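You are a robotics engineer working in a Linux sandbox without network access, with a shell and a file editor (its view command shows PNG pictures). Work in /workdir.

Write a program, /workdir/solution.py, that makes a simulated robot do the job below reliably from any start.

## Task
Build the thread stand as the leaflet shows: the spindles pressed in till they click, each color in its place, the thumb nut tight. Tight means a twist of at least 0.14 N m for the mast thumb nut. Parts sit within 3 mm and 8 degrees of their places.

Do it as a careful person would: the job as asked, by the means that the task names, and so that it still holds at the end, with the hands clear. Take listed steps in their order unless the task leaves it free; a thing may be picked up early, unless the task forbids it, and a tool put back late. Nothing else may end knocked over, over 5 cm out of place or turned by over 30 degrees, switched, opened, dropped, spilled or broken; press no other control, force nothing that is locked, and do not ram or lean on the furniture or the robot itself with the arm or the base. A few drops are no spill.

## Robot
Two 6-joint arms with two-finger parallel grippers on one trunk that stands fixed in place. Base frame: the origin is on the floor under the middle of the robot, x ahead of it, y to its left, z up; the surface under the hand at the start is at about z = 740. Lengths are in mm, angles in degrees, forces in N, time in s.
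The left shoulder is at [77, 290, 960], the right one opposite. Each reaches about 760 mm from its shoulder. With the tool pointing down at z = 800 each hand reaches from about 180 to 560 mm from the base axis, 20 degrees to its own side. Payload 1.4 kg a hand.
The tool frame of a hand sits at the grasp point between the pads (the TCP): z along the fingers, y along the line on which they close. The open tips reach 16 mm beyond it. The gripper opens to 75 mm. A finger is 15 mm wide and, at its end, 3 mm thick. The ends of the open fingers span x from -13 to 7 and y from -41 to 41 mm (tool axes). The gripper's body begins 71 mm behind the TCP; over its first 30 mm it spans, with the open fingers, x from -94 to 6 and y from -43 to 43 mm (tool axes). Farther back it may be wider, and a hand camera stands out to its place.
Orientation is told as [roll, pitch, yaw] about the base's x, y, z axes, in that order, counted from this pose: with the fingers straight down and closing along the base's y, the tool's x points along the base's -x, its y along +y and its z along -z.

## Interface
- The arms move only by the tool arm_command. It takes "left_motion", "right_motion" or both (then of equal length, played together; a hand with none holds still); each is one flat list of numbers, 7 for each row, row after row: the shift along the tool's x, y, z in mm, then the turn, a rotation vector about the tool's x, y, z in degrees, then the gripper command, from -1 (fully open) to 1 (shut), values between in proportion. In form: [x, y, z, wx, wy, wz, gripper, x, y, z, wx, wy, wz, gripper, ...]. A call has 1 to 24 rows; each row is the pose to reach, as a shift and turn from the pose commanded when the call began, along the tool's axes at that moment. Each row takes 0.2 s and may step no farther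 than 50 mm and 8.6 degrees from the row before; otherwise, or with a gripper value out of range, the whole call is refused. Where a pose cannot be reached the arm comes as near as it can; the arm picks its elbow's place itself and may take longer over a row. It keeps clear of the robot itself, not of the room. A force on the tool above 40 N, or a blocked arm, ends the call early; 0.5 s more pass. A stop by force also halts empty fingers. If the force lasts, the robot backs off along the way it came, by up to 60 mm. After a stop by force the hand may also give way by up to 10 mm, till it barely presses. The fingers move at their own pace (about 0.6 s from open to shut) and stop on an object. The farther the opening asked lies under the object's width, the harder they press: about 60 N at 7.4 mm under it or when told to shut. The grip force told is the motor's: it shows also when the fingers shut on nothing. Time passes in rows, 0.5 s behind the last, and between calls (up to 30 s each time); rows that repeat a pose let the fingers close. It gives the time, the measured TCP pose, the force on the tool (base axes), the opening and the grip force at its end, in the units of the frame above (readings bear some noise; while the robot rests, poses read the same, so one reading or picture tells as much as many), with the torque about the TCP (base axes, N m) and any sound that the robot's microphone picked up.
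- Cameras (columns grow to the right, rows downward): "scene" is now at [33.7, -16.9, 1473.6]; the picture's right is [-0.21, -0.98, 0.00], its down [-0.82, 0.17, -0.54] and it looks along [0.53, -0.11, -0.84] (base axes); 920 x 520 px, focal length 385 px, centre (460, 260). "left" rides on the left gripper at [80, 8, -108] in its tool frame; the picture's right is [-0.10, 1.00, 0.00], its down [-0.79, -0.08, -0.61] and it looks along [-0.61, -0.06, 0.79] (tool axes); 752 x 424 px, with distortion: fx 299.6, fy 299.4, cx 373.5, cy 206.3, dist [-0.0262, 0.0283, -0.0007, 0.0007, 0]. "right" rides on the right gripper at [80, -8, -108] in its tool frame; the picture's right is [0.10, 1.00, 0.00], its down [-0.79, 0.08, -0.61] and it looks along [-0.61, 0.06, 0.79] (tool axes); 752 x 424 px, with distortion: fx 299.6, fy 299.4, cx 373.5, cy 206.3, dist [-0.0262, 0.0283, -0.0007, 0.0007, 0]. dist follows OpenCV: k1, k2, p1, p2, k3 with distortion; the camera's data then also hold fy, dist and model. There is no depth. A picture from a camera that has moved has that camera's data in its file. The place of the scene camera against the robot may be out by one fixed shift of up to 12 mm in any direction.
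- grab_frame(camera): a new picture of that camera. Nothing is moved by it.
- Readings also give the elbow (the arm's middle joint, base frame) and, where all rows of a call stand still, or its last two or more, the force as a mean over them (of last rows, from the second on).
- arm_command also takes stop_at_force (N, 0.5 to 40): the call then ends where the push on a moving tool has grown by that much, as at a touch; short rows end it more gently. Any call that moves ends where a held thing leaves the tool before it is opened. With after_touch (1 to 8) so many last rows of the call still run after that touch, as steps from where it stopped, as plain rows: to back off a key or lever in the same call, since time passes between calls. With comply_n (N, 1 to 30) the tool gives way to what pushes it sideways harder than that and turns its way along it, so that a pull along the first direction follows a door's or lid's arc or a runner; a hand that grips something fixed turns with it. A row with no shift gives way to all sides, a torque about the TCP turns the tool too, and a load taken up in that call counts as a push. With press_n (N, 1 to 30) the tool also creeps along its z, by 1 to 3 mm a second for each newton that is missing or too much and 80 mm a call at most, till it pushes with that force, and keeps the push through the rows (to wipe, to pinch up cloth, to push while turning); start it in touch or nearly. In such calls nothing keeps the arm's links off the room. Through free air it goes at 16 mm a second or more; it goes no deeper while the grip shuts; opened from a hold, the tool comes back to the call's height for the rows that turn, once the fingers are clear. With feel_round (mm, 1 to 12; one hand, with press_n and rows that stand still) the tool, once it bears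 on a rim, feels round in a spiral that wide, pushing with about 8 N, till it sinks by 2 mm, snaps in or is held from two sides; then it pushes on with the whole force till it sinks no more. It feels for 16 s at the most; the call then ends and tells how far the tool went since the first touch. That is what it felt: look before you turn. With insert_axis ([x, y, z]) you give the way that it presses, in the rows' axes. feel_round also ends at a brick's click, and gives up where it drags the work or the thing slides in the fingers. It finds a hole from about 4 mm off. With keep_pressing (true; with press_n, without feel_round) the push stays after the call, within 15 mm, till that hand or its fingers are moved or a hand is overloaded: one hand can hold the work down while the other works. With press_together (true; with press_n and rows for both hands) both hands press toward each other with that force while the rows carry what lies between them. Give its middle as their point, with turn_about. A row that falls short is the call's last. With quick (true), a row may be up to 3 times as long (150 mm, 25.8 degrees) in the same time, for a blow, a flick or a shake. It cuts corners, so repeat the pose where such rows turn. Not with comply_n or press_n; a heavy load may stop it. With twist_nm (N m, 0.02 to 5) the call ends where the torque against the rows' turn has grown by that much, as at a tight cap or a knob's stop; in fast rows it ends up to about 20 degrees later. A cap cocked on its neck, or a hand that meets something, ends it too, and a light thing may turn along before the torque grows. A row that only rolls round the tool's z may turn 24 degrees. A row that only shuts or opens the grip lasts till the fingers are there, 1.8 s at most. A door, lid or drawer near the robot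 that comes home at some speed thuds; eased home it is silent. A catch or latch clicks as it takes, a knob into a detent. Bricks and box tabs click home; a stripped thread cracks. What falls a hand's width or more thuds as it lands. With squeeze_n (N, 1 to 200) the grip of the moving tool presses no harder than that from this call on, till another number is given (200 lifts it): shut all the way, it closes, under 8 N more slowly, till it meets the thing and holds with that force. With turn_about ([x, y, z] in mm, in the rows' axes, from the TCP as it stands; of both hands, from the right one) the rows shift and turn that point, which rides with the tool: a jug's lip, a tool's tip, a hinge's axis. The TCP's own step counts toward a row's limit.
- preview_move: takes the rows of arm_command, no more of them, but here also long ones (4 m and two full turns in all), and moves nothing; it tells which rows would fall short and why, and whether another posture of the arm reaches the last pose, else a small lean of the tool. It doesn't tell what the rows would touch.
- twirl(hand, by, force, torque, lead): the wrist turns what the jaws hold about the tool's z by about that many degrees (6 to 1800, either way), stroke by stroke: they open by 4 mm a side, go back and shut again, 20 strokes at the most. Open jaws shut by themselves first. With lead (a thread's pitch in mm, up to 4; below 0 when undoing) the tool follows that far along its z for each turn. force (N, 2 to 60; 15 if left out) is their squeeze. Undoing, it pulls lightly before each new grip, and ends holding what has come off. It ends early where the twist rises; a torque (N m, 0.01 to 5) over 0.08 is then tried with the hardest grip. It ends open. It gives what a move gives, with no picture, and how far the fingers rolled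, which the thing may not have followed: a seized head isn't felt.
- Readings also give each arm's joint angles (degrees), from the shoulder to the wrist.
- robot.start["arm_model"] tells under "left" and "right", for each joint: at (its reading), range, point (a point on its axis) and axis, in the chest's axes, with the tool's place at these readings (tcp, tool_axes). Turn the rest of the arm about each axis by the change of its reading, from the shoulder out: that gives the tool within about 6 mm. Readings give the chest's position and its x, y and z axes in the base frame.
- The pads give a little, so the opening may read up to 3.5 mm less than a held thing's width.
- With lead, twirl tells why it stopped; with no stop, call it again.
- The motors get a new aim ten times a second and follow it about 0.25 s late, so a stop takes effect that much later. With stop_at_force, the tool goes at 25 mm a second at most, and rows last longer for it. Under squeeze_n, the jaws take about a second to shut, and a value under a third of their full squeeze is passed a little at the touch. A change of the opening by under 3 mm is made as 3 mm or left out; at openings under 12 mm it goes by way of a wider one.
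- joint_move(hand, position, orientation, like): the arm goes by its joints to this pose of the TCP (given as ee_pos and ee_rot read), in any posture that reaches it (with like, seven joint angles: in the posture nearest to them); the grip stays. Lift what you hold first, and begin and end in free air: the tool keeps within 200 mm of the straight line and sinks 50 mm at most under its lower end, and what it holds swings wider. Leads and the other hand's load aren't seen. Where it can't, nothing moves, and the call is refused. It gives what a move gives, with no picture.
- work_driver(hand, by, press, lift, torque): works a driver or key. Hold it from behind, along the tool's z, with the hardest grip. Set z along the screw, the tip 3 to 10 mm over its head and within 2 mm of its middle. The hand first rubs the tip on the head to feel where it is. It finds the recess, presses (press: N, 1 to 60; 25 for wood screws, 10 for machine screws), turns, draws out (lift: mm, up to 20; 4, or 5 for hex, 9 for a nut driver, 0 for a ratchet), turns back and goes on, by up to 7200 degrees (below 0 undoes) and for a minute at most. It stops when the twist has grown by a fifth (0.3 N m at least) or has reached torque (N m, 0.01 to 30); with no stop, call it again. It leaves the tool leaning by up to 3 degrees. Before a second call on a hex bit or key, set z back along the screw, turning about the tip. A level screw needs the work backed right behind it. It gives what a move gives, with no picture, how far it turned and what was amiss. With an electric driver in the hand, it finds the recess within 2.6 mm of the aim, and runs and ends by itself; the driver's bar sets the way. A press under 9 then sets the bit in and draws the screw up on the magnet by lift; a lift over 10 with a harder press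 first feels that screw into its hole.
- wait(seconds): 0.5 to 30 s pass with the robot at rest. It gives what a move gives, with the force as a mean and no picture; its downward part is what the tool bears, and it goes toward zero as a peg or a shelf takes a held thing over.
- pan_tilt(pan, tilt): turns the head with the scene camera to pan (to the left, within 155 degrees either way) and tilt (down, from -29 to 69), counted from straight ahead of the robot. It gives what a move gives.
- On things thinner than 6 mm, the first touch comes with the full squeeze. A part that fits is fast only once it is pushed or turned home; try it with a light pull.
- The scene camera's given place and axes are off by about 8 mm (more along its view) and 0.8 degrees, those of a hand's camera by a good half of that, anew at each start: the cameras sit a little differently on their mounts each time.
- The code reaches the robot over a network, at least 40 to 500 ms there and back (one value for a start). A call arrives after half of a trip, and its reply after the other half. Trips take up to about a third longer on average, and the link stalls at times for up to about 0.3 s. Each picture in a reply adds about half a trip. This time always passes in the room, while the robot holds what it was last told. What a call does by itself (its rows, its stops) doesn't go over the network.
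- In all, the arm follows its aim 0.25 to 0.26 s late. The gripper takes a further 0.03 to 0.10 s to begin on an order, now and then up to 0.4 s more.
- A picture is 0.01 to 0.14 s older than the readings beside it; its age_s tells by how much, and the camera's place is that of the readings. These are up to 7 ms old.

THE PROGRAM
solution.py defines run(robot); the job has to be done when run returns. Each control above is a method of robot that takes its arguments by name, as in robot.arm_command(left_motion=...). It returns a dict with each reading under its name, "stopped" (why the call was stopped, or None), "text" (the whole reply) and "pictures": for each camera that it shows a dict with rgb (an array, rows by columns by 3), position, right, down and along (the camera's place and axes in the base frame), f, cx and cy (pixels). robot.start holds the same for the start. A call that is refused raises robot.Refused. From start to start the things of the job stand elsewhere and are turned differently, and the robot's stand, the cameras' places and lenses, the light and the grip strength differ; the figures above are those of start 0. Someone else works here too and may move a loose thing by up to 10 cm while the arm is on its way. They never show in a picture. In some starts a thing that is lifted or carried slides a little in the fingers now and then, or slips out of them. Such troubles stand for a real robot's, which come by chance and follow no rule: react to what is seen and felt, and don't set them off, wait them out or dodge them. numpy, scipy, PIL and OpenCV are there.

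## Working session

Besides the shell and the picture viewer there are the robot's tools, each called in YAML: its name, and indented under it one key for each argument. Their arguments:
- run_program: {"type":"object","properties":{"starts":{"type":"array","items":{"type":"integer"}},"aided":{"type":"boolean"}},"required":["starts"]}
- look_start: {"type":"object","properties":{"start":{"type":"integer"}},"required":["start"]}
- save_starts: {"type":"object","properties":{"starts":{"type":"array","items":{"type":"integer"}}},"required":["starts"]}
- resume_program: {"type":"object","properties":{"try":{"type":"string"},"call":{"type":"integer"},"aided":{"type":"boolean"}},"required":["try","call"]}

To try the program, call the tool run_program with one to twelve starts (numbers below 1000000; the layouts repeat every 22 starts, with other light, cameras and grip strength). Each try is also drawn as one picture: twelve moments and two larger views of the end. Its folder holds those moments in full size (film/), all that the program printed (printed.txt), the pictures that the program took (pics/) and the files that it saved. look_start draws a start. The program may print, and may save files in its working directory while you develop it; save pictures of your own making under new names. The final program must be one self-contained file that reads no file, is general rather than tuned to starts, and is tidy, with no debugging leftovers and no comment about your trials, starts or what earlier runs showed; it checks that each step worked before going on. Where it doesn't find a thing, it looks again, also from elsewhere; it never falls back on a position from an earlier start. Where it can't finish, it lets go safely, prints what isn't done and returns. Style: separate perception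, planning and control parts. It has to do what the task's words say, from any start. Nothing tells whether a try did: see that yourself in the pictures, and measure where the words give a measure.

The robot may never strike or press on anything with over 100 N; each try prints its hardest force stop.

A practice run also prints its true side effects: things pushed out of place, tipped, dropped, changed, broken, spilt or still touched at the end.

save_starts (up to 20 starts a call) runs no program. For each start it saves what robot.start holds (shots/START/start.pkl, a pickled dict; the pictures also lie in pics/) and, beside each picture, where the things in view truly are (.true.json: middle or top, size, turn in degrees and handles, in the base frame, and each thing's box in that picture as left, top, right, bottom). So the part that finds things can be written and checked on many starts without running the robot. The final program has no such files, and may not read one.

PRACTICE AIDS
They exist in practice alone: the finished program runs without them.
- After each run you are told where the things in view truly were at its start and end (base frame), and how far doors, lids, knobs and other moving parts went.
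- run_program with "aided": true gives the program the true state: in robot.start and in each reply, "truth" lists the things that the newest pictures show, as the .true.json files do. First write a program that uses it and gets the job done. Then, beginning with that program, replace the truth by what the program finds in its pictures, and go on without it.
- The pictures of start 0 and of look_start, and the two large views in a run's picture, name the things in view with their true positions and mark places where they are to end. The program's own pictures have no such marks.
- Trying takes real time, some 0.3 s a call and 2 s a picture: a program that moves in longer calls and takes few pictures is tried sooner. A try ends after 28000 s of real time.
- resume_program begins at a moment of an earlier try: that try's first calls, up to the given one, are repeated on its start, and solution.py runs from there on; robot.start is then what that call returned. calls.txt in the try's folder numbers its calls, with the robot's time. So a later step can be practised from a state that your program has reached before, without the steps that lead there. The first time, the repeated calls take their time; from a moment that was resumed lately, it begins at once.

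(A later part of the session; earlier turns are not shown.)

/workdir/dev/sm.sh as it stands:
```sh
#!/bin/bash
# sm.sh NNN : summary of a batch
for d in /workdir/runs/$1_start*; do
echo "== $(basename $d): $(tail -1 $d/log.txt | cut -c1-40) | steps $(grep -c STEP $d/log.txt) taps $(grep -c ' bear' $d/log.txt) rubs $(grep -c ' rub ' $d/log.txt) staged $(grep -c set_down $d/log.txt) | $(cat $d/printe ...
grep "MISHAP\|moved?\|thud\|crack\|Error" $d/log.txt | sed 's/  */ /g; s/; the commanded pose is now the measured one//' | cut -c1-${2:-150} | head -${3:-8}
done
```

run_program:
  starts: [110,111,112,113,114,115,116,117,118,119,120,121]

```text
start 110: the program ran to its end; ended at 2066 s after 859 calls; force stops 0; side effects: none; picture: runs/053_start110/film.png
truly, at the start (base frame, mm): cone holder middle [429.0, 156.0, 765.0], turned 86.0 degrees; red thread cone middle [458.0, -424.0, 780.0], turned -68.0 degrees; cone holder middle [594.0, 181.0, 765.0], turned 82.0 degrees; yellow thread cone middle [384.0, -219.0, 769.0], turned 152.0 degrees; cone holder middle [729.0, 49.0, 754.0], turned -88.0 degrees; blue thread cone middle [490.0, -502.0, 769.0], turned -67.0 degrees; square mast middle [638.0, 64.0, 765.0], turned 44.0 degrees; guide bar middle [627.0, -320.0, 763.0], turned -90.0 degrees; wound bobbin middle [628.0, -95.0, 757.0], turned -90.0 degrees; spindle middle [473.0, 132.0, 797.0], turned -90.0 degrees; spindle middle [473.0, 90.0, 797.0], turned -90.0 degrees; spindle middle [473.0, 48.0, 797.0], turned -90.0 degrees; mast thumb nut middle [533.0, -355.0, 758.0], turned -138.0 degrees; jar sealer middle [365.0, 680.0, 970.0], turned 0.0 degrees; thread stand base middle [504.0, -120.0, 771.0], turned -90.0 degrees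; jar sealer pump middle [435.0, 700.0, 996.0], slid to -0.0 (shut 0.0, open 40.0)
truly, at the end (base frame, mm): cone holder middle [478.0, -195.0, 788.0], turned 39.0 degrees; red thread cone middle [479.0, -46.0, 807.0], turned -6.0 degrees; cone holder middle [478.0, -119.0, 788.0], turned 63.0 degrees; yellow thread cone middle [478.0, -119.0, 807.0], turned 162.0 degrees; cone holder middle [479.0, -45.0, 788.0], turned -107.0 degrees; blue thread cone middle [479.0, -195.0, 807.0], turned -17.0 degrees; square mast middle [543.0, -120.0, 866.0], turned -90.0 degrees; guide bar middle [512.0, -121.0, 955.0], turned -89.0 degrees; wound bobbin middle [542.0, -200.0, 779.0], turned -99.0 degrees; spindle middle [478.0, -120.0, 799.0], turned -100.0 degrees; spindle middle [478.0, -195.0, 799.0], turned -131.0 degrees; mast thumb nut middle [543.0, -120.0, 966.0], turned 156.0 degrees; jar sealer middle [365.0, 680.0, 970.0], turned 0.0 degrees; jar sealer pump middle [435.0, 700.0, 996.0], slid to -0.0 (shut 0.0, open 40.0); canning lid middle [580.0, 580.0, 951.0], turned -10.0 degrees; new plum jam jar middle [580.0, 580.0, 896.0], turned -10.0 degrees
truly, parts that move: jar sealer pump slides from 0 (shut) to 40 (open) mm: -0 at the start, -0 to -0 on the way, -0 at the end; jar sealer head slides from 0 (shut) to 36 (open) mm: 0.2 at the start, 0.2 to 0.2 on the way, 0.2 at the end
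Trouble: the blue cone has slid in the fingers.
The thread stand is built.

start 111: the program ran to its end; ended at 2102 s after 824 calls; force stops 0; side effects: none; picture: runs/053_start111/film.png
truly, at the start (base frame, mm): cone holder middle [548.0, 371.0, 754.0], turned -76.0 degrees; red thread cone middle [450.0, -256.0, 769.0], turned -145.0 degrees; cone holder middle [573.0, 223.0, 765.0], turned 135.0 degrees; yellow thread cone middle [483.0, -364.0, 780.0], turned -15.0 degrees; cone holder middle [695.0, 317.0, 765.0], turned 121.0 degrees; blue thread cone middle [594.0, -220.0, 780.0], turned 43.0 degrees; square mast middle [688.0, 165.0, 765.0], turned 44.0 degrees; guide bar middle [677.0, -220.0, 763.0], turned -90.0 degrees; wound bobbin middle [468.0, -104.0, 751.0], turned -84.0 degrees; spindle middle [523.0, 232.0, 797.0], turned -90.0 degrees; spindle middle [523.0, 190.0, 797.0], turned -90.0 degrees; spindle middle [523.0, 148.0, 797.0], turned -90.0 degrees; mast thumb nut middle [424.0, 102.0, 747.0], turned 159.0 degrees; jar sealer middle [415.0, 780.0, 970.0], turned 0.0 degrees; jar sealer pump middle [485.0, 800.0, 996.0], slid to -0.0 (shut 0.0, open 40.0); canning lid middle [630.0, 680.0, 951.0], turned -10.0 degrees
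truly, at the end (base frame, mm): cone holder middle [528.0, 55.0, 788.0], turned -116.0 degrees; red thread cone middle [528.0, 56.0, 807.0], turned -106.0 degrees; cone holder middle [529.0, -95.0, 788.0], turned 106.0 degrees; yellow thread cone middle [527.0, -19.0, 807.0], turned 19.0 degrees; cone holder middle [528.0, -19.0, 788.0], turned 91.0 degrees; blue thread cone middle [528.0, -94.0, 807.0], turned 63.0 degrees; square mast middle [593.0, -20.0, 866.0], turned 1.0 degrees; guide bar middle [562.0, -18.0, 955.0], turned -93.0 degrees; wound bobbin middle [593.0, -100.0, 779.0], turned 16.0 degrees; spindle middle [529.0, 55.0, 799.0], turned -110.0 degrees; spindle middle [529.0, -20.0, 799.0], turned -110.0 degrees; spindle middle [528.0, -95.0, 799.0], turned -122.0 degrees; mast thumb nut middle [593.0, -20.0, 966.0], turned 135.0 degrees; jar sealer middle [415.0, 780.0, 970.0], turned 0.0 degrees
truly, parts that move: jar sealer pump slides from 0 (shut) to 40 (open) mm: -0 at the start, -0 to -0 on the way, -0 at the end; jar sealer head slides from 0 (shut) to 36 (open) mm: 0.2 at the start, 0.2 to 0.2 on the way, 0.2 at the end
Trouble: the thumb nut slipped out of the left hand.
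The thread stand is built.

start 112: the program ran to its end; ended at 1584 s after 717 calls; force stops 0; side effects: none; picture: runs/053_start112/film.png
truly, at the start (base frame, mm): cone holder middle [472.0, 355.0, 765.0], turned -104.0 degrees; red thread cone middle [484.0, -203.0, 780.0], turned 100.0 degrees; cone holder middle [564.0, 401.0, 762.0], turned 12.0 degrees; yellow thread cone middle [483.0, -283.0, 780.0], turned 136.0 degrees; cone holder middle [702.0, 136.0, 754.0], turned -140.0 degrees; blue thread cone middle [351.0, 112.0, 769.0], turned 130.0 degrees; square mast middle [588.0, 215.0, 765.0], turned 44.0 degrees; guide bar middle [577.0, -170.0, 763.0], turned -90.0 degrees; wound bobbin middle [333.0, -46.0, 746.0], turned 22.0 degrees; spindle middle [423.0, 282.0, 797.0], turned -90.0 degrees; spindle middle [423.0, 240.0, 797.0], turned -90.0 degrees; spindle middle [423.0, 198.0, 797.0], turned -90.0 degrees; mast thumb nut middle [397.0, -180.0, 758.0], turned 94.0 degrees; thread stand base middle [455.0, 30.0, 771.0], turned -90.0 degrees; thread stand parts board middle [508.0, 30.0, 753.0], turned -90.0 degrees; jar sealer middle [315.0, 830.0, 970.0], turned 0.0 degrees
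truly, at the end (base frame, mm): cone holder middle [428.0, 30.0, 788.0], turned -142.0 degrees; red thread cone middle [427.0, 105.0, 807.0], turned 141.0 degrees; yellow thread cone middle [428.0, 29.0, 807.0], turned 166.0 degrees; cone holder middle [428.0, -44.0, 788.0], turned -149.0 degrees; blue thread cone middle [427.0, -43.0, 807.0], turned 120.0 degrees; square mast middle [492.0, 31.0, 866.0], turned -2.0 degrees; guide bar middle [461.0, 32.0, 955.0], turned -92.0 degrees; wound bobbin middle [492.0, -49.0, 779.0], turned -17.0 degrees; spindle middle [428.0, 105.0, 799.0], turned -120.0 degrees; spindle middle [428.0, 30.0, 799.0], turned -120.0 degrees; spindle middle [428.0, -45.0, 799.0], turned -119.0 degrees; mast thumb nut middle [492.0, 31.0, 966.0], turned 2.0 degrees; canning lid middle [530.0, 730.0, 951.0], turned -10.0 degrees; jar sealer middle [315.0, 830.0, 970.0], turned 0.0 degrees; new plum jam jar middle [530.0, 730.0, 896.0], turned -10.0 degrees
truly, parts that move: jar sealer head slides from 0 (shut) to 36 (open) mm: 0.2 at the start, 0.2 to 0.2 on the way, 0.2 at the end
The thread stand is built.

start 113: the program ran to its end; ended at 1761 s after 770 calls; force stops 0; side effects: none; picture: runs/053_start113/film.png
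truly, at the start (base frame, mm): cone holder middle [574.0, 167.0, 765.0], turned -166.0 degrees; red thread cone middle [412.0, -530.0, 759.0], turned -19.0 degrees; cone holder middle [700.0, 81.0, 761.0], turned 17.0 degrees; yellow thread cone middle [404.0, -294.0, 774.0], turned -128.0 degrees; cone holder middle [430.0, 168.0, 765.0], turned 176.0 degrees; blue thread cone middle [620.0, -172.0, 780.0], turned -37.0 degrees; square mast middle [638.0, 64.0, 765.0], turned 46.0 degrees; guide bar middle [627.0, -320.0, 763.0], turned -90.0 degrees; wound bobbin middle [371.0, -134.0, 746.0], turned -37.0 degrees; spindle middle [473.0, 132.0, 797.0], turned -90.0 degrees; spindle middle [473.0, 90.0, 797.0], turned -90.0 degrees; spindle middle [473.0, 48.0, 797.0], turned -90.0 degrees; jar sealer middle [365.0, 680.0, 970.0], turned 0.0 degrees; thread stand base middle [504.0, -120.0, 771.0], turned -90.0 degrees; jar sealer pump middle [435.0, 700.0, 996.0], slid to -0.0 (shut 0.0, open 40.0); canning lid middle [580.0, 580.0, 951.0], turned -10.0 degrees
truly, at the end (base frame, mm): cone holder middle [477.0, -195.0, 788.0], turned 177.0 degrees; red thread cone middle [478.0, -45.0, 807.0], turned 65.0 degrees; cone holder middle [478.0, -45.0, 788.0], turned 0.0 degrees; yellow thread cone middle [478.0, -120.0, 807.0], turned 130.0 degrees; cone holder middle [478.0, -120.0, 788.0], turned 166.0 degrees; blue thread cone middle [477.0, -196.0, 807.0], turned -57.0 degrees; square mast middle [542.0, -120.0, 866.0], turned -90.0 degrees; guide bar middle [511.0, -120.0, 955.0], turned -89.0 degrees; wound bobbin middle [542.0, -200.0, 779.0], turned -58.0 degrees; spindle middle [478.0, -45.0, 799.0], turned -121.0 degrees; spindle middle [478.0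, -120.0, 799.0], turned -100.0 degrees; spindle middle [477.0, -195.0, 799.0], turned -121.0 degrees; mast thumb nut middle [542.0, -120.0, 966.0], turned -164.0 degrees; jar sealer head middle [320.0, 671.0, 1027.0], slid to 0.2 (shut 0.0, open 36.0); jar sealer middle [365.0, 680.0, 970.0], turned 0.0 degrees; canning lid middle [580.0, 580.0, 951.0], turned -10.0 degrees
truly, parts that move: jar sealer pump slides from 0 (shut) to 40 (open) mm: -0 at the start, -0 to -0 on the way, -0 at the end; jar sealer head slides from 0 (shut) to 36 (open) mm: 0.2 at the start, 0.2 to 0.2 on the way, 0.2 at the end
The thread stand is built.

start 114: the program ran to its end; ended at 1896 s after 828 calls; force stops 0; side effects: none; picture: runs/053_start114/film.png
truly, at the start (base frame, mm): cone holder middle [413.0, 189.0, 761.0], turned 109.0 degrees; red thread cone middle [377.0, -208.0, 769.0], turned 121.0 degrees; cone holder middle [566.0, 208.0, 765.0], turned -52.0 degrees; yellow thread cone middle [491.0, -327.0, 780.0], turned -2.0 degrees; cone holder middle [523.0, 39.0, 765.0], turned 88.0 degrees; blue thread cone middle [378.0, -430.0, 759.0], turned -80.0 degrees; square mast middle [638.0, 64.0, 765.0], turned 44.0 degrees; guide bar middle [627.0, -320.0, 763.0], turned -90.0 degrees; wound bobbin middle [546.0, -365.0, 757.0], turned -66.0 degrees; spindle middle [473.0, 132.0, 797.0], turned -90.0 degrees; spindle middle [473.0, 90.0, 797.0], turned -90.0 degrees; spindle middle [473.0, 48.0, 797.0], turned -90.0 degrees; mast thumb nut middle [419.0, -296.0, 753.0], turned 167.0 degrees; jar sealer middle [365.0, 680.0, 970.0], turned 0.0 degrees; thread stand base middle [504.0, -120.0, 771.0], turned -90.0 degrees; jar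 sealer pump middle [435.0, 700.0, 996.0], slid to -0.0 (shut 0.0, open 40.0)
truly, at the end (base frame, mm): cone holder middle [478.0, -120.0, 788.0], turned 93.0 degrees; red thread cone middle [477.0, -44.0, 807.0], turned 133.0 degrees; cone holder middle [478.0, -45.0, 788.0], turned -89.0 degrees; yellow thread cone middle [478.0, -119.0, 807.0], turned 18.0 degrees; cone holder middle [477.0, -195.0, 788.0], turned 55.0 degrees; blue thread cone middle [477.0, -196.0, 807.0], turned 65.0 degrees; square mast middle [542.0, -121.0, 866.0], turned -89.0 degrees; guide bar middle [512.0, -119.0, 955.0], turned -93.0 degrees; wound bobbin middle [542.0, -200.0, 779.0], turned -47.0 degrees; spindle middle [478.0, -120.0, 799.0], turned -90.0 degrees; spindle middle [478.0, -195.0, 799.0], turned -119.0 degrees; mast thumb nut middle [542.0, -121.0, 966.0], turned 97.0 degrees; jar sealer middle [365.0, 680.0, 970.0], turned 0.0 degrees; canning lid middle [580.0, 580.0, 951.0], turned -10.0 degrees; new plum jam jar middle [580.0, 580.0, 896.0], turned -10.0 degrees
truly, parts that move: jar sealer pump slides from 0 (shut) to 40 (open) mm: -0 at the start, -0 to -0 on the way, -0 at the end; jar sealer head slides from 0 (shut) to 36 (open) mm: 0.2 at the start, 0.2 to 0.2 on the way, 0.2 at the end
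Trouble: arm_command was refused: row 10 steps farther than a row can; nothing moved.
The thread stand is built.

start 115: the program ran to its end; ended at 1857 s after 696 calls; force stops 0; side effects: none; picture: runs/053_start115/film.png
truly, at the start (base frame, mm): cone holder middle [395.0, 267.0, 765.0], turned 85.0 degrees; red thread cone middle [397.0, -463.0, 769.0], turned 117.0 degrees; cone holder middle [478.0, 317.0, 754.0], turned 92.0 degrees; yellow thread cone middle [353.0, -311.0, 769.0], turned -42.0 degrees; cone holder middle [653.0, 155.0, 761.0], turned 56.0 degrees; blue thread cone middle [343.0, -237.0, 769.0], turned 29.0 degrees; square mast middle [588.0, 115.0, 765.0], turned 45.0 degrees; guide bar middle [577.0, -270.0, 763.0], turned -90.0 degrees; wound bobbin middle [331.0, -75.0, 746.0], turned -14.0 degrees; spindle middle [423.0, 182.0, 797.0], turned -90.0 degrees; spindle middle [423.0, 140.0, 797.0], turned -90.0 degrees; spindle middle [423.0, 98.0, 797.0], turned -90.0 degrees; mast thumb nut middle [413.0, -227.0, 758.0], turned -5.0 degrees; thread stand base middle [454.0, -70.0, 771.0], turned -90.0 degrees; jar sealer middle [315.0, 730.0, 970.0], turned 0.0 degrees; thread stand parts board middle [508.0, -70.0, 753.0], turned -90.0 degrees
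truly, at the end (base frame, mm): cone holder middle [428.0, -70.0, 788.0], turned 15.0 degrees; red thread cone middle [429.0, 4.0, 807.0], turned -164.0 degrees; cone holder middle [429.0, 5.0, 788.0], turned 53.0 degrees; yellow thread cone middle [429.0, -70.0, 807.0], turned 27.0 degrees; cone holder middle [427.0, -145.0, 788.0], turned 24.0 degrees; blue thread cone middle [427.0, -145.0, 807.0], turned 19.0 degrees; square mast middle [492.0, -70.0, 866.0], turned -93.0 degrees; guide bar middle [461.0, -71.0, 955.0], turned -89.0 degrees; wound bobbin middle [491.0, -150.0, 779.0], turned -46.0 degrees; spindle middle [428.0, -70.0, 799.0], turned -100.0 degrees; spindle middle [427.0, -145.0, 799.0], turned -130.0 degrees; mast thumb nut middle [492.0, -70.0, 966.0], turned -97.0 degrees; jar sealer middle [315.0, 730.0, 970.0], turned 0.0 degrees; canning lid middle [530.0, 630.0, 951.0], turned -10.0 degrees; new plum jam jar middle [530.0, 630.0, 896.0], turned -10.0 degrees
truly, parts that move: jar sealer head slides from 0 (shut) to 36 (open) mm: 0.2 at the start, 0.2 to 0.2 on the way, 0.2 at the end; jar sealer pump slides from 0 (shut) to 40 (open) mm: -0 at the start, -0 to -0 on the way, -0 at the end
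The thread stand is built.

start 116: the program ran to its end; ended at 2053 s after 811 calls; force stops 0; side effects: none; picture: runs/053_start116/film.png
truly, at the start (base frame, mm): cone holder middle [530.0, 333.0, 754.0], turned -59.0 degrees; red thread cone middle [446.0, -230.0, 780.0], turned -99.0 degrees; cone holder middle [730.0, 30.0, 754.0], turned -30.0 degrees; yellow thread cone middle [384.0, -305.0, 759.0], turned -84.0 degrees; cone holder middle [727.0, 119.0, 754.0], turned 147.0 degrees; blue thread cone middle [524.0, -479.0, 759.0], turned 19.0 degrees; square mast middle [638.0, 114.0, 765.0], turned 44.0 degrees; guide bar middle [627.0, -270.0, 763.0], turned -90.0 degrees; wound bobbin middle [543.0, -216.0, 757.0], turned 169.0 degrees; spindle middle [473.0, 182.0, 797.0], turned -90.0 degrees; spindle middle [473.0, 140.0, 797.0], turned -90.0 degrees; spindle middle [473.0, 98.0, 797.0], turned -90.0 degrees; mast thumb nut middle [403.0, -78.0, 747.0], turned 16.0 degrees; thread stand base middle [504.0, -70.0, 771.0], turned -90.0 degrees; thread stand parts board middle [558.0, -70.0, 753.0], turned -90.0 degrees
truly, at the end (base frame, mm): cone holder middle [478.0, -70.0, 788.0], turned -98.0 degrees; red thread cone middle [480.0, 6.0, 807.0], turned -67.0 degrees; cone holder middle [479.0, 5.0, 788.0], turned -54.0 degrees; yellow thread cone middle [478.0, -69.0, 807.0], turned 115.0 degrees; cone holder middle [477.0, -145.0, 788.0], turned 144.0 degrees; blue thread cone middle [476.0, -145.0, 807.0], turned 25.0 degrees; square mast middle [542.0, -71.0, 866.0], turned -93.0 degrees; guide bar middle [511.0, -70.0, 955.0], turned -90.0 degrees; wound bobbin middle [541.0, -151.0, 779.0], turned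 177.0 degrees; spindle middle [479.0, 5.0, 799.0], turned -121.0 degrees; spindle middle [478.0, -70.0, 799.0], turned -110.0 degrees; spindle middle [477.0, -145.0, 799.0], turned -130.0 degrees; mast thumb nut middle [542.0, -71.0, 966.0], turned -106.0 degrees; jar sealer head middle [320.0, 721.0, 1027.0], slid to 0.2 (shut 0.0, open 36.0); jar sealer middle [365.0, 730.0, 970.0], turned 0.0 degrees; canning lid middle [580.0, 630.0, 951.0], turned -10.0 degrees
truly, parts that move: jar sealer head slides from 0 (shut) to 36 (open) mm: 0.2 at the start, 0.2 to 0.2 on the way, 0.2 at the end; jar sealer pump slides from 0 (shut) to 40 (open) mm: -0 at the start, -0 to -0 on the way, -0 at the end
Trouble: the cone holder slipped out of the left hand.
Trouble: the yellow cone slipped out of the right hand.
The thread stand is built.

start 117: the program ran to its end; ended at 1775 s after 778 calls; force stops 0; side effects: none; picture: runs/053_start117/film.png
truly, at the start (base frame, mm): cone holder middle [496.0, 313.0, 754.0], turned -161.0 degrees; red thread cone middle [581.0, -415.0, 780.0], turned -107.0 degrees; cone holder middle [416.0, 241.0, 761.0], turned 175.0 degrees; yellow thread cone middle [466.0, -218.0, 780.0], turned -86.0 degrees; cone holder middle [590.0, 177.0, 765.0], turned -169.0 degrees; blue thread cone middle [381.0, -207.0, 769.0], turned 165.0 degrees; square mast middle [638.0, 114.0, 765.0], turned 44.0 degrees; guide bar middle [627.0, -270.0, 763.0], turned -90.0 degrees; wound bobbin middle [407.0, 3.0, 746.0], turned -12.0 degrees; spindle middle [473.0, 182.0, 797.0], turned -90.0 degrees; spindle middle [473.0, 140.0, 797.0], turned -90.0 degrees; spindle middle [473.0, 98.0, 797.0], turned -90.0 degrees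; mast thumb nut middle [436.0, -340.0, 758.0], turned 118.0 degrees; jar sealer head middle [320.0, 721.0, 1027.0], slid to 0.2 (shut 0.0, open 36.0); thread stand base middle [504.0, -70.0, 771.0], turned -90.0 degrees; jar sealer middle [365.0, 730.0, 970.0], turned 0.0 degrees
truly, at the end (base frame, mm): cone holder middle [478.0, 5.0, 788.0], turned 159.0 degrees; red thread cone middle [478.0, 5.0, 807.0], turned -58.0 degrees; cone holder middle [477.0, -70.0, 788.0], turned -165.0 degrees; yellow thread cone middle [477.0, -69.0, 807.0], turned -67.0 degrees; cone holder middle [477.0, -144.0, 788.0], turned 170.0 degrees; blue thread cone middle [477.0, -145.0, 807.0], turned 165.0 degrees; square mast middle [542.0, -70.0, 866.0], turned 1.0 degrees; guide bar middle [511.0, -69.0, 955.0], turned -92.0 degrees; wound bobbin middle [541.0, -150.0, 779.0], turned -31.0 degrees; spindle middle [478.0, -70.0, 799.0], turned -110.0 degrees; spindle middle [477.0, -145.0, 799.0], turned -121.0 degrees; mast thumb nut middle [542.0, -70.0, 966.0], turned 43.0 degrees; jar sealer head middle [320.0, 721.0, 1027.0], slid to 0.2 (shut 0.0, open 36.0); jar sealer middle [365.0, 730.0, 970.0], turned 0.0 degrees; canning lid middle [580.0, 630.0, 951.0], turned -10.0 degrees; new plum jam jar middle [580.0, 630.0, 896.0], turned -10.0 degrees
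truly, parts that move: jar sealer head slides from 0 (shut) to 36 (open) mm: 0.2 at the start, 0.2 to 0.2 on the way, 0.2 at the end; jar sealer pump slides from 0 (shut) to 40 (open) mm: -0 at the start, -0 to -0 on the way, -0 at the end
The thread stand is built.

start 118: the program ran to its end; ended at 1702 s after 704 calls; force stops 0; side effects: none; picture: runs/053_start118/film.png
truly, at the start (base frame, mm): cone holder middle [524.0, 312.0, 765.0], turned 129.0 degrees; red thread cone middle [444.0, -243.0, 780.0], turned -19.0 degrees; cone holder middle [516.0, 230.0, 765.0], turned -84.0 degrees; yellow thread cone middle [598.0, -253.0, 780.0], turned 37.0 degrees; cone holder middle [567.0, 416.0, 765.0], turned -47.0 degrees; blue thread cone middle [447.0, -315.0, 769.0], turned 99.0 degrees; square mast middle [588.0, 265.0, 765.0], turned 46.0 degrees; guide bar middle [577.0, -120.0, 763.0], turned -90.0 degrees; wound bobbin middle [603.0, -5.0, 757.0], turned -20.0 degrees; spindle middle [423.0, 332.0, 797.0], turned -90.0 degrees; spindle middle [423.0, 290.0, 797.0], turned -90.0 degrees; spindle middle [423.0, 248.0, 797.0], turned -90.0 degrees; mast thumb nut middle [394.0, -164.0, 758.0], turned -23.0 degrees; thread stand base middle [454.0, 80.0, 771.0], turned -90.0 degrees; thread stand parts board middle [508.0, 80.0, 753.0], turned -90.0 degrees; yellow t-shirt middle [610.0, -406.0, 768.0], its own corners (two of the hem, then the upper outer ends) [[547.0, -388.0, 742.0], [576.0, -475.0, 742.0], [606.0, -502.0, 741.0], [566.0, -324.0, 741.0]], the middle of its top edge [710.0, -427.0, 742.0], 20% lying open
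truly, at the end (base frame, mm): cone holder middle [426.0, 81.0, 788.0], turned 100.0 degrees; red thread cone middle [425.0, 154.0, 807.0], turned 22.0 degrees; cone holder middle [427.0, 6.0, 788.0], turned -122.0 degrees; yellow thread cone middle [425.0, 81.0, 807.0], turned 58.0 degrees; cone holder middle [425.0, 155.0, 788.0], turned -76.0 degrees; blue thread cone middle [428.0, 6.0, 807.0], turned 149.0 degrees; square mast middle [490.0, 82.0, 866.0], turned -2.0 degrees; guide bar middle [459.0, 81.0, 955.0], turned -89.0 degrees; wound bobbin middle [490.0, 1.0, 779.0], turned -17.0 degrees; spindle middle [425.0, 156.0, 799.0], turned -110.0 degrees; spindle middle [426.0, 81.0, 799.0], turned -119.0 degrees; spindle middle [426.0, 6.0, 799.0], turned -129.0 degrees; mast thumb nut middle [489.0, 82.0, 966.0], turned -106.0 degrees
truly, parts that move: jar sealer head slides from 0 (shut) to 36 (open) mm: 0.2 at the start, 0.2 to 0.2 on the way, 0.2 at the end
Trouble: the bobbin isn't where it was.
The thread stand is built.

start 119: the program ran to its end; ended at 2541 s after 1000 calls; force stops 0; side effects: none; picture: runs/053_start119/film.png
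truly, at the start (base frame, mm): cone holder middle [566.0, 226.0, 765.0], turned -45.0 degrees; red thread cone middle [393.0, -367.0, 769.0], turned 127.0 degrees; cone holder middle [549.0, 43.0, 765.0], turned 100.0 degrees; yellow thread cone middle [377.0, -481.0, 759.0], turned 114.0 degrees; cone holder middle [455.0, 221.0, 765.0], turned -40.0 degrees; blue thread cone middle [372.0, -271.0, 759.0], turned 91.0 degrees; square mast middle [638.0, 64.0, 765.0], turned 45.0 degrees; guide bar middle [627.0, -320.0, 763.0], turned -90.0 degrees; wound bobbin middle [627.0, -80.0, 757.0], turned -7.0 degrees; spindle middle [473.0, 132.0, 797.0], turned -90.0 degrees; spindle middle [473.0, 90.0, 797.0], turned -90.0 degrees; spindle middle [473.0, 48.0, 797.0], turned -90.0 degrees; mast thumb nut middle [628.0, -165.0, 758.0], turned -90.0 degrees; jar sealer middle [365.0, 680.0, 970.0], turned 0.0 degrees; jar sealer pump middle [435.0, 700.0, 996.0], slid to -0.0 (shut 0.0, open 40.0); canning lid middle [580.0, 580.0, 951.0], turned -10.0 degrees
truly, at the end (base frame, mm): cone holder middle [480.0, -45.0, 788.0], turned -77.0 degrees; red thread cone middle [480.0, -46.0, 807.0], turned 178.0 degrees; cone holder middle [479.0, -195.0, 788.0], turned 81.0 degrees; yellow thread cone middle [479.0, -119.0, 807.0], turned -16.0 degrees; cone holder middle [479.0, -119.0, 788.0], turned -62.0 degrees; blue thread cone middle [480.0, -195.0, 807.0], turned -65.0 degrees; square mast middle [543.0, -120.0, 866.0], turned 0.0 degrees; guide bar middle [513.0, -120.0, 955.0], turned -90.0 degrees; wound bobbin middle [543.0, -200.0, 779.0], turned -19.0 degrees; spindle middle [480.0, -45.0, 799.0], turned -121.0 degrees; spindle middle [479.0, -120.0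, 799.0], turned -99.0 degrees; spindle middle [479.0, -195.0, 799.0], turned 41.0 degrees; mast thumb nut middle [543.0, -120.0, 966.0], turned 169.0 degrees; jar sealer middle [365.0, 680.0, 970.0], turned 0.0 degrees; jar sealer pump middle [435.0, 700.0, 996.0], slid to -0.0 (shut 0.0, open 40.0); canning lid middle [580.0, 580.0, 951.0], turned -10.0 degrees
truly, parts that move: jar sealer pump slides from 0 (shut) to 40 (open) mm: -0 at the start, -0 to -0 on the way, -0 at the end; jar sealer head slides from 0 (shut) to 36 (open) mm: 0.2 at the start, 0.2 to 0.2 on the way, 0.2 at the end
Trouble: the spindle slipped out of the right hand.
Trouble: the spindle doesn't show in the hand.
Trouble: the spindle isn't where it was.
Trouble: the spindle hasn't clicked yet.
The thread stand is built.

start 120: the program ran to its end; ended at 1808 s after 839 calls; force stops 0; side effects: none; picture: runs/053_start120/film.png
truly, at the start (base frame, mm): cone holder middle [637.0, 333.0, 765.0], turned -169.0 degrees; red thread cone middle [499.0, -212.0, 780.0], turned -126.0 degrees; cone holder middle [492.0, 296.0, 765.0], turned 168.0 degrees; yellow thread cone middle [509.0, -438.0, 759.0], turned -2.0 degrees; cone holder middle [403.0, 292.0, 754.0], turned 158.0 degrees; blue thread cone middle [619.0, -345.0, 780.0], turned 5.0 degrees; square mast middle [638.0, 164.0, 765.0], turned 46.0 degrees; guide bar middle [627.0, -220.0, 763.0], turned -90.0 degrees; wound bobbin middle [381.0, -22.0, 746.0], turned -94.0 degrees; spindle middle [473.0, 232.0, 797.0], turned -90.0 degrees; spindle middle [473.0, 190.0, 797.0], turned -90.0 degrees; spindle middle [473.0, 148.0, 797.0], turned -90.0 degrees; thread stand base middle [504.0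, -20.0, 771.0], turned -90.0 degrees; jar sealer middle [365.0, 780.0, 970.0], turned 0.0 degrees; canning lid middle [580.0, 680.0, 951.0], turned -10.0 degrees; thread stand parts board middle [558.0, -20.0, 753.0], turned -90.0 degrees
truly, at the end (base frame, mm): cone holder middle [479.0, 56.0, 788.0], turned 149.0 degrees; red thread cone middle [479.0, 56.0, 807.0], turned -87.0 degrees; cone holder middle [478.0, -19.0, 788.0], turned 140.0 degrees; yellow thread cone middle [478.0, -19.0, 807.0], turned 3.0 degrees; cone holder middle [477.0, -94.0, 788.0], turned 107.0 degrees; blue thread cone middle [478.0, -93.0, 807.0], turned 35.0 degrees; square mast middle [542.0, -19.0, 866.0], turned 0.0 degrees; guide bar middle [511.0, -19.0, 955.0], turned -90.0 degrees; wound bobbin middle [542.0, -99.0, 779.0], turned -142.0 degrees; spindle middle [478.0, 56.0, 799.0], turned -120.0 degrees; spindle middle [478.0, -19.0, 799.0], turned -111.0 degrees; spindle middle [477.0, -94.0, 799.0], turned -122.0 degrees; mast thumb nut middle [542.0, -19.0, 966.0], turned 20.0 degrees; jar sealer middle [365.0, 780.0, 970.0], turned 0.0 degrees; canning lid middle [580.0, 680.0, 951.0], turned -10.0 degrees
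truly, parts that move: jar sealer pump slides from 0 (shut) to 40 (open) mm: -0 at the start, -0 to -0 on the way, -0 at the end; jar sealer head slides from 0 (shut) to 36 (open) mm: 0.2 at the start, 0.2 to 0.2 on the way, 0.2 at the end
Trouble: the spindle doesn't sit in its place.
Trouble: the yellow cone slipped out of the right hand.
The thread stand is built.

start 121: the program ran to its end; ended at 1847 s after 857 calls; force stops 0; side effects: none; picture: runs/053_start121/film.png
truly, at the start (base frame, mm): cone holder middle [566.0, 268.0, 765.0], turned 33.0 degrees; red thread cone middle [570.0, -309.0, 780.0], turned 59.0 degrees; cone holder middle [417.0, 263.0, 762.0], turned -17.0 degrees; yellow thread cone middle [507.0, -376.0, 769.0], turned -5.0 degrees; cone holder middle [473.0, 386.0, 765.0], turned 144.0 degrees; blue thread cone middle [474.0, -234.0, 780.0], turned 144.0 degrees; square mast middle [638.0, 214.0, 765.0], turned 44.0 degrees; guide bar middle [627.0, -170.0, 763.0], turned -90.0 degrees; wound bobbin middle [628.0, 55.0, 757.0], turned -90.0 degrees; spindle middle [473.0, 282.0, 797.0], turned -90.0 degrees; spindle middle [473.0, 240.0, 797.0], turned -90.0 degrees; spindle middle [473.0, 198.0, 797.0], turned -90.0 degrees; mast thumb nut middle [396.0, -28.0, 747.0], turned 95.0 degrees; jar sealer middle [365.0, 830.0, 970.0], turned 0.0 degrees; jar sealer pump middle [435.0, 850.0, 996.0], slid to -0.0 (shut 0.0, open 40.0); canning lid middle [580.0, 730.0, 951.0], turned -10.0 degrees
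truly, at the end (base frame, mm): cone holder middle [477.0, 31.0, 788.0], turned 5.0 degrees; red thread cone middle [476.0, 106.0, 807.0], turned 109.0 degrees; cone holder middle [477.0, -45.0, 788.0], turned -32.0 degrees; yellow thread cone middle [477.0, 30.0, 807.0], turned -13.0 degrees; blue thread cone middle [477.0, -45.0, 807.0], turned 173.0 degrees; square mast middle [541.0, 31.0, 866.0], turned -1.0 degrees; guide bar middle [510.0, 32.0, 955.0], turned -91.0 degrees; wound bobbin middle [541.0, -50.0, 779.0], turned -91.0 degrees; spindle middle [477.0, -44.0, 799.0], turned -118.0 degrees; mast thumb nut middle [541.0, 31.0, 966.0], turned -37.0 degrees; jar sealer middle [365.0, 830.0, 970.0], turned 0.0 degrees
truly, parts that move: jar sealer pump slides from 0 (shut) to 40 (open) mm: -0 at the start, -0 to -0 on the way, -0 at the end; jar sealer head slides from 0 (shut) to 36 (open) mm: 0.2 at the start, 0.2 to 0.2 on the way, 0.2 at the end
Trouble: the cone holder slipped out of the left hand.
Trouble: the yellow cone isn't where it was.
Trouble: the yellow cone slipped out of the right hand.
The thread stand is built.
```

```bash
cd /workdir && dev/sm.sh 053 170 10
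```

```text
== 053_start110: #859 END 2066.3 | steps 15 taps 18 rubs 1 staged 2 | Trouble: the blue cone has slid in the fingers.
The thread stand is built.
#94 moved? cone holder
#563 MISHAP the blue cone has slid in the fingers @ check_grip < measure_held < line_up < enter < put_in < install
== 053_start111: #824 END 2101.9 | steps 15 taps 18 rubs 3 staged 0 | Trouble: the thumb nut slipped out of the left hand.
The thread stand is built.
#622 ! arm_command heard: thud stopped in row 8 (left hand): the held thing left the tool
#624 MISHAP the thumb nut slipped out of the left hand @ check_hold < play < must_play < follow < travel < carry_over < line_up < enter < put_in < install < fasten
== 053_start112: #717 END 1584.0 | steps 15 taps 16 rubs 0 staged 0 | The thread stand is built.
== 053_start113: #770 END 1760.7 | steps 15 taps 13 rubs 2 staged 1 | The thread stand is built.
#58 moved? yellow cone
#87 moved? cone holder
== 053_start114: #828 END 1895.5 | steps 15 taps 17 rubs 4 staged 2 | Trouble: arm_command was refused: row 10 steps farther than a row can; nothing moved.
The thread stand is built.
#59 moved? red cone
#85 moved? thumb nut
#646 MISHAP arm_command was refused: row 10 steps farther than a row can; nothing moved @ call < _send < play < must_play < follow < travel < take < fetch < install < fas
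== 053_start115: #696 END 1856.7 | steps 15 taps 12 rubs 0 staged 0 | The thread stand is built.
== 053_start116: #811 END 2052.9 | steps 15 taps 15 rubs 4 staged 2 | Trouble: the cone holder slipped out of the left hand.
Trouble: the yellow cone slipped out of the right hand.
The thread stand is built.
#91 moved? cone holder
#324 ! arm_command heard: thud stopped in row 10 (left hand): the held thing left the tool
#326 MISHAP the cone holder slipped out of the left hand @ check_hold < play < must_play < follow < travel < carry_over < line_up < enter < put_in < install
#500 MISHAP the yellow cone slipped out of the right hand @ check_hold < play < must_play < nudge < correct < shift < lift < take < fetch < install
== 053_start117: #778 END 1775.1 | steps 15 taps 12 rubs 1 staged 0 | The thread stand is built.
== 053_start118: #704 END 1702.1 | steps 15 taps 16 rubs 0 staged 0 | Trouble: the bobbin isn't where it was.
The thread stand is built.
#54 MISHAP the bobbin isn't where it was @ take < fetch < install
== 053_start119: #1000 END 2541.3 | steps 15 taps 14 rubs 0 staged 5 | Trouble: the spindle isn't where it was.
Trouble: the spindle hasn't clicked yet.
The thread stand is built.
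#79 moved? thumb nut
#287 MISHAP the spindle slipped out of the right hand @ check_hold < play < must_play < follow < travel < carry_over < line_up < enter < put_in < install
#345 MISHAP the spindle doesn't show in the hand @ __init__ < measure_held < line_up < enter < put_in < install
#392 MISHAP the spindle isn't where it was @ take < fetch < install
#475 MISHAP the spindle hasn't clicked yet @ install
== 053_start120: #839 END 1808.0 | steps 15 taps 15 rubs 0 staged 1 | Trouble: the spindle doesn't sit in its place.
Trouble: the yellow cone slipped out of the right hand.
The thread stand is built.
#281 MISHAP the spindle doesn't sit in its place @ install
#497 MISHAP the yellow cone slipped out of the right hand @ check_hold < play < must_play < follow < travel < carry_over < line_up < enter < put_in < install
== 053_start121: #857 END 1847.4 | steps 15 taps 15 rubs 1 staged 0 | Trouble: the yellow cone isn't where it was.
Trouble: the yellow cone slipped out of the right hand.
The thread stand is built.
#386 MISHAP the cone holder slipped out of the left hand @ check_hold < play < must_play < follow < travel < carry_over < line_up < enter < put_in < install
#484 MISHAP the yellow cone isn't where it was @ take < fetch < install
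#509 MISHAP the yellow cone slipped out of the right hand @ check_hold < play < must_play < follow < travel < carry_over < line_up < enter < put_in < install
```

```bash
cd /workdir && grep -n -B12 -A6 "refused" runs/053_start114/log.txt | cut -c1-220; cat src/h_control.py
```

```text
425-#623   measured 3 3 0.41
426-#623   line_up guide bar miss [-0.2  0.1  0.1  0.2 -0.6  0.6] 
427-#629   bear off[-5.2 -1.5 12.6 -0.5  1.4  0.1] push[ 0.3 -0.  -0.1] F[-0.9 -1.  -1.2] w3.0
428-#633   bear off[-1.9 -1.1 -0.4 -0.3  0.8  0.1] push[-0.1  0.  -0.4] F[ 1.7  0.1 -0.1] w3.0
429-#634   slid off[ 0.3 -0.2 -0.7 -0.  -0.1 -0. ] push[ 0.   0.  -0.2] F[-0.8  0.  -0.1] w3.0
430-#638    look 134 r sup 0.75/138 0.68/99 ign 11 tw [ 0.1 -0.1  0.1 -0.   0.   0. ]
431-#639    look 135 l sup 0.58/77 0.70/68 0.21/5 0.60/48 ign 10 tw [ 0.1  0.  -0.2  0.  -0.   0. ]
432-#639    fit guide bar [134, 135] 0.65/301 0.65/166 [ 0.7 -0.6 -0.3  0.2 -0.5  3.8]  base [-1.5  0.5 -0.7]
433-#639   seated guide bar [ 0.65 -0.65 -0.29  0.13 -0.5   3.76] 0.6622950604260339 0.653995094875927 [ 0.55 -0.56 -0.16  0.11 -0.6   3.73]
434-#639 STEP guide bar clock 1282.7 real 1854 cpu 189
435-#643   base 0.6608564400116658 [-0.46  0.46  0.    0.    0.   -0.24]
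436-#643  PLAN thumb nut [-126. -153.   -3.] right final=True cost 0.4 az-0 tilt40 lean-0 hold az0 tilt40 lean0 to [ 37.   0. 214.]
437:#646 MISHAP arm_command was refused: row 10 steps farther than a row can; nothing moved @ call < _send < play < must_play < follow < travel < take < fetch < install < fasten
438-#648   base 0.6631843390900697 [-0.44  0.45  0.   -0.    0.   -0.28]
439-#649   base 0.663191627954082 [-0.46  0.45  0.    0.    0.   -0.26]
440-#649  PLAN thumb nut [-126. -153.   -3.] right final=True cost 0.4 az-0 tilt40 lean-0 hold az0 tilt40 lean0 to [ 37.   0. 214.]
441-#653    look 136 r sup 0.68/256 0.74/168 0.62/34 0.35/7 0.25/5 0.47/37 0.43/35 0.56/27 0.68/87 0.63/81 0.62/23 0.67/31 ign 2 tw [ 0.3  0.1  1.   0.  -0.1  0. ]
442-#653    fit thumb nut [136] 0.65/125 [-0.5 -0.1  0.1  0.   0.  -0. ]  base [-0.8  0.1 -0.2]
443-#655    look 137 r sup 0.68/230 0.66/143 0.33/13 0.31/7 0.30/5 0.49/42 0.48/42 0.40/19 0.65/79 0.59/79 0.28/9 ign 3 tw [ 0.2  0.5  0.4  0.  -0.1  0. ]
import numpy as np
from scipy.spatial.transform import Rotation
from a_geometry import *
from b_kinematics import *
from c_things import *
from d_fitting import *
from e_calibration import *
from f_world import *

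# ======================================================================== control: the arms


class Link:
    """The robot's controls, its latest readings, and what its microphone picked up."""

    def __init__(self, robot):
        self.robot, self.readings, self.arms, self.heard = robot, robot.start, [], []

    def call(self, name, **arguments):
        try:
            reply = getattr(self.robot, name)(**arguments)
        except self.robot.Refused as refusal:
            raise Mishap(f"{name} was refused: {refusal}")
        self.heard += [line for line in reply["text"].splitlines() if line.startswith("heard")]
        if "left_ee_pos" in reply:
            self.readings = reply
            for arm in self.arms:
                arm.update()
        return reply

    @property
    def has_heard_click(self):
        return any("snap" in sound or "click" in sound for sound in self.heard)

    def view(self, camera):
        return View(self.call("grab_frame", camera=camera)["pictures"][camera])


class Head:
    """The camera on the robot's head, and its pose in the world's frame."""

    def __init__(self, link, camera):
        self.link, self.camera = link, camera

    def view(self):
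        """A picture with the arms masked out."""
        view = self.link.view("scene")
        view.camera = self.camera
        for arm in self.link.arms:
            for body in arm.bodies:
                view.blocked |= view.silhouette(*body, grow=8)
        return view


class Arm:
    """One arm with its gripper and camera. Poses are true poses in the world's frame, but for the reading and the aim.

    snags are the postures at which it was held up by something unforeseen, or to which it found no way.
    """

    STIFFNESS = np.array([80, 80, 80, 10, 10, 10.0])  # of the joints, in N m per radian

    def __init__(self, link, name):
        self.link, self.name = link, name
        self.side = 1 if name == "left" else -1
        self.chain, self.mount = Chain(self.side), camera_mount(self.side)
        self.held, self.in_hand, self.as_gripped = None, None, None
        self.held_width, self.needs_regrip = 0.0, False
        self.release_opening, self.snags = FULL_OPENING, []
        self.aim, self.grip = self._reading(), -1.0
        self.calibration = Calibration(self.chain, np.eye(4), self.chain.solve(self.aim))
        self.update()
        link.arms.append(self)

    def read(self, key):
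        return np.array(self.link.readings[f"{self.name}_{key}"], float)

    def _reading(self):
        turn = Rotation.from_euler("xyz", self.read("ee_rot"), degrees=True).as_matrix()
        return pose(turn @ DOWN, self.read("ee_pos"))

    def update(self):
        self.reading, self.opening = self._reading(), float(self.read("grip_width"))
        self.posture = self.chain.nearest(self.reading)
        self.calibration.follow(self.posture)
        self.tool = self.calibration.true_pose(self.reading)
        if self.held:
            self.held.T = self.tool @ self.in_hand

    def hold(self, part, in_hand, needs_regrip):
        self.held, self.in_hand, self.as_gripped = part, in_hand, in_hand
        self.held_width, self.needs_regrip = self.opening, needs_regrip
        self.update()

    def check_hold(self):
        if self.held and self.opening < self.held_width / 3:
            part, self.held = self.held, None
            part.lose()
            raise Mishap(f"the {part.name} slipped out of the {self.name} hand")

    @property
    def shape(self):
        return hand_shape(self.side, round(self.opening))

    @property
    def bodies(self):
        """The hand and the forearm: their shapes and poses."""
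        elbow, wrist = apply(self.calibration.robot_base, self.chain.forward(self.posture)[1][2:4])
        return [(self.shape, self.tool), (FOREARM, pose(swing(Z, wrist - elbow), elbow))]

    @property
    def shoulder(self):
        return apply(self.calibration.robot_base, self.chain.points[0])

    def postures_for(self, tools):
        return self.chain.solve(self.calibration.reading_for(tools, rounds=2))

    def tools_at(self, postures):
        return nudged(self.calibration.robot_base @ self.chain.forward(postures)[0], self.calibration.error(postures))

    def view(self):
        """A picture from the hand's camera, with the gripper masked out."""
        view = self.link.view(self.name)
        view.camera = self.tool @ self.mount
        view.blocked |= view.silhouette(gripper_shape(round(self.opening)), self.tool, grow=3)
        return view

    def play(self, aims, **options):
        """Sends the arm through these aims, one row each. Gives the reason if it was stopped on the way."""
        aims = self.chain.forward(self.chain.nearest(np.asarray(aims)))[0]
        for first in range(0, len(aims), 24):
            stopped = self._send(inverse(self.aim) @ aims[first:first + 24], **options)
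            self.aim = aims[first:first + 24][-1]
            if stopped:
                if self.held:
                    self._send(pose(p=np.zeros((4, 3))))  # fingers that have lost their hold shut meanwhile
                self.aim = self.reading
                self.jump(self.reading)
            self.check_hold()
            if stopped:
                return stopped
        return None

    def _send(self, rows, **options):
        rows = np.c_[place_of(rows), turn_of(axes_of(rows)), np.full(len(rows), self.grip)]
        reply = self.link.call("arm_command", **{self.name + "_motion": rows.ravel().tolist()}, **options)
        return reply["stopped"] or ("a pose is out of reach" if "out of reach" in reply["text"] else None)

    def must_play(self, aims, **options):
        stopped = self.play(aims, **options)
        if stopped:
            self.snags.append(self.posture)
            raise Mishap(f"the {self.name} arm was stopped: {stopped}")

    def jump(self, reading):
        """Goes by the joints to a reading, which also makes the commanded pose known exactly."""
        q = self.chain.nearest(reading)
        reading = self.chain.forward(q)[0]
        angles = Rotation.from_matrix(axes_of(reading) @ DOWN).as_euler("xyz", degrees=True)
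        reply = self.link.call("joint_move", hand=self.name, position=place_of(reading).tolist(),
                               orientation=angles.tolist(), like=[q[0], q[1], 0.0, *q[2:]])
        self.aim = self.reading if reply["stopped"] else reading

    def follow(self, route):
        """Goes through the postures after the first, straight in the joints."""
        start = self.chain.nearest(self.aim)
        for end in route[1:]:
            way = self.chain.forward(np.linspace(start, end, 21))[0]
            moves = difference(way[1:], way[:-1])
            length = 20 * max(norm(moves[:, :3]).max() / 40, norm(moves[:, 3:]).max() / 7.5)
            pieces = int(length / 14) + 1
            shares = np.concatenate([(piece + eased(length / pieces)) / pieces for piece in range(pieces)])
            for postures in np.split(start + np.outer(shares, end - start), pieces):
                self.must_play(self.chain.forward(postures)[0])
            start = end

    def nudge(self, twist, pace=8.0):
        """Moves the aim by a twist in the robot's axes, in rows of pace mm at most."""
        shares = eased(max(norm(twist[:3]), 4 * norm(twist[3:])) / pace)
        self.must_play(nudged(self.aim, np.outer(shares, twist)))

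    def glide(self, T, pace=8.0):
        """Sends the tool straight to T."""
        self.nudge(difference(self.calibration.reading_for(T), self.aim), pace)

    def relax(self):
        """Takes the push off what the hand touches."""
        self.nudge(difference(self.reading, self.aim), pace=5.0)

    @property
    def lead(self):
        """The pose that fine moves go by: that of the held part, else that of the tool."""
        return self.held.T if self.held else self.tool

    def correct(self, twist, pace=3.0):
        """Moves the aim by as much as should give the lead this twist."""
        target = moved(self.tool, twist, place_of(self.lead))
        self.nudge(difference(self.calibration.reading_for(target), self.reading), pace)

    def shift(self, by, pace=8.0):
        self.correct(np.r_[by, 0, 0, 0], pace)

    def settle(self, T, across=0.6, along=2.0, tries=6):
        """Corrects the aim till the lead is at T."""
        for _ in range(tries):
            miss = difference(T, self.lead)
            if norm(miss[:2]) < across and abs(miss[2]) < along and norm(miss[3:]) < 0.8:
                break
            if norm(miss[:3]) > 45:
                raise Mishap(f"the {self.name} hand isn't where it was sent")
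            self.correct(miss * (0.8, 0.8, 0.6, 0.7, 0.7, 0.7))

    def loaded(self, aims, forces):
        """The aims at which the soft joints push with these forces while the lead is where the given aims have it."""
        q = self.chain.nearest(aims)
        T, points, axes = self.chain.forward(q)
        levers = np.cross(axes, place_of(T @ inverse(self.tool) @ self.lead)[..., None, :] - points) / 1000
        torques = (levers * (forces @ axes_of(self.calibration.robot_base))[..., None, :]).sum(-1)
        return self.chain.forward(q + np.degrees(torques / self.STIFFNESS))[0]

    def open_to(self, opening, then=()):
        self.grip = float(np.clip(1 - 2 * opening / FULL_OPENING, -1, 1))
        self.must_play([self.aim, *then])

    def close(self, force, then=()):
        self.grip = 1.0
        self.must_play([self.aim, self.aim, *then], squeeze_n=force)

    def close_and_twist(self, force, aims, torque):
        """Grips and goes through the aims. Tells whether the torque against their turn grew to this."""
        self.grip = 1.0
        return "torque" in (self.play([self.aim, self.aim, *aims], squeeze_n=force, twist_nm=torque) or "")
```

```bash
cd /workdir && grep -n "def eased" -A8 src/a_geometry.py; awk '/^#2[6-9][0-9] /' runs/053_start120/log.txt | cut -c1-200 | head -70
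```

```text
133:def eased(length):
134-    """Shares of a way that start and end gently and never step by more than 1 / length."""
135-    count = int(length * np.pi / 2) + 2
136-    return (1 - np.cos(np.pi * np.arange(1, count + 1) / count)) / 2
137-
138-
139-def tool_pose(p, azimuth=0.0, tilt=0.0, roll=0.0):
140-    """The tool at p, its fingers tilted from straight down toward azimuth, then rolled about them."""
141-    return pose(turn_about(Z, azimuth) @ turn_about(-Y, tilt) @ DOWN @ turn_about(Z, roll), p)
#260    look 60 r sup 0.58/220 0.73/274 0.49/44 0.59/24 0.49/46 0.67/41 ign 0 tw [-0.  -0.1  0.1  0.  -0.  -0. ]
#260    fit spindle [59, 60] 0.75/116 0.39/89 [ 0.6 -0.7 -0.2  0.6  0.5 -0. ]  base [-1.1  1.4 -0.2]
#260   measured 2 2 0.34
#260   line_up spindle miss [ 0.6  1.9 -0.1 -0.2 -0.7  0. ] 
#273   bear off[-0.6  1.5 12.9  0.4  0.4  0.2] push[-0.1 -0.2 -2.4] F[0.4 0.8 2.5] w6.9
#274   bear off[-0.3  0.6  8.3  0.3  0.5  0.2] push[-0.7  0.6 -1. ] F[ 2.2 -1.8 -0.3] w6.9
#275   ! arm_command heard: snap
#276   pressed off[-0.7  0.1 -1.1  0.5  0.6 -0. ] push[-1.9  2.   0.4] F[ 1.3 -0.9  1.4] w6.9
#280    look 61 l sup 0.69/62 0.72/257 0.59/60 0.76/110 0.63/59 ign 1 tw [ 0.2 -0.1  0.2 -0.  -0.  -0. ]
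#281    look 62 r sup 0.60/219 0.71/264 0.48/42 0.61/31 0.46/48 0.68/41 ign 0 tw [-0.  -0.1 -0.   0.  -0.  -0. ]
#281    fit spindle [61, 62] 0.66/103 0.44/92 [ 2.4 -3.2 -3.5 -3.1 -2.4  0. ]  base [-1.4  1.5 -0.3]
#281   seated spindle [ 2.44 -3.23 -3.51 -3.15 -2.38  0.04] 0.5778208081401022 0.6475671952284953 [ 0.17 -0.15 -0.12 -0.   -0.09  0.01]
#281 MISHAP the spindle doesn't sit in its place @ install
#289   base 0.7412687969170343 [-0.46  1.56  0.    0.    0.   -0.22]
#290   base 0.7390260480540992 [-0.49  1.57  0.    0.    0.   -0.22]
#290    lookout l cost 1.1 az -59 tilt 45 [-41. -58. 125.] legs 2
#293    lookout r cost 2.6 az 56 tilt 45 [ -89. -163.  182.] legs 1
#295    look 63 l sup 0.70/90 0.71/138 0.62/63 0.70/150 0.45/33 ign 1 tw [-0.4 -0.5 -0.5  0.   0.   0. ]
#296    look 64 r sup 0.71/210 0.71/257 0.54/38 0.52/119 0.61/40 0.56/50 ign 0 tw [-0.2 -0.  -0.3  0.  -0.1 -0. ]
#296    fit spindle [63, 64] 0.64/118 0.64/97 [-0.1 -0.2  0.1  0.  -0.1 -0. ]  base [-1.3  1.5 -0.3]
#296   seated spindle [-0.08 -0.18  0.13  0.03 -0.1  -0.01] 0.6611504276088405 0.6588541632567183 [-0.09 -0.24 -0.04 -0.1  -0.09 -0.  ]
#296 STEP spindle clock 580.5 real 840 cpu 89
```

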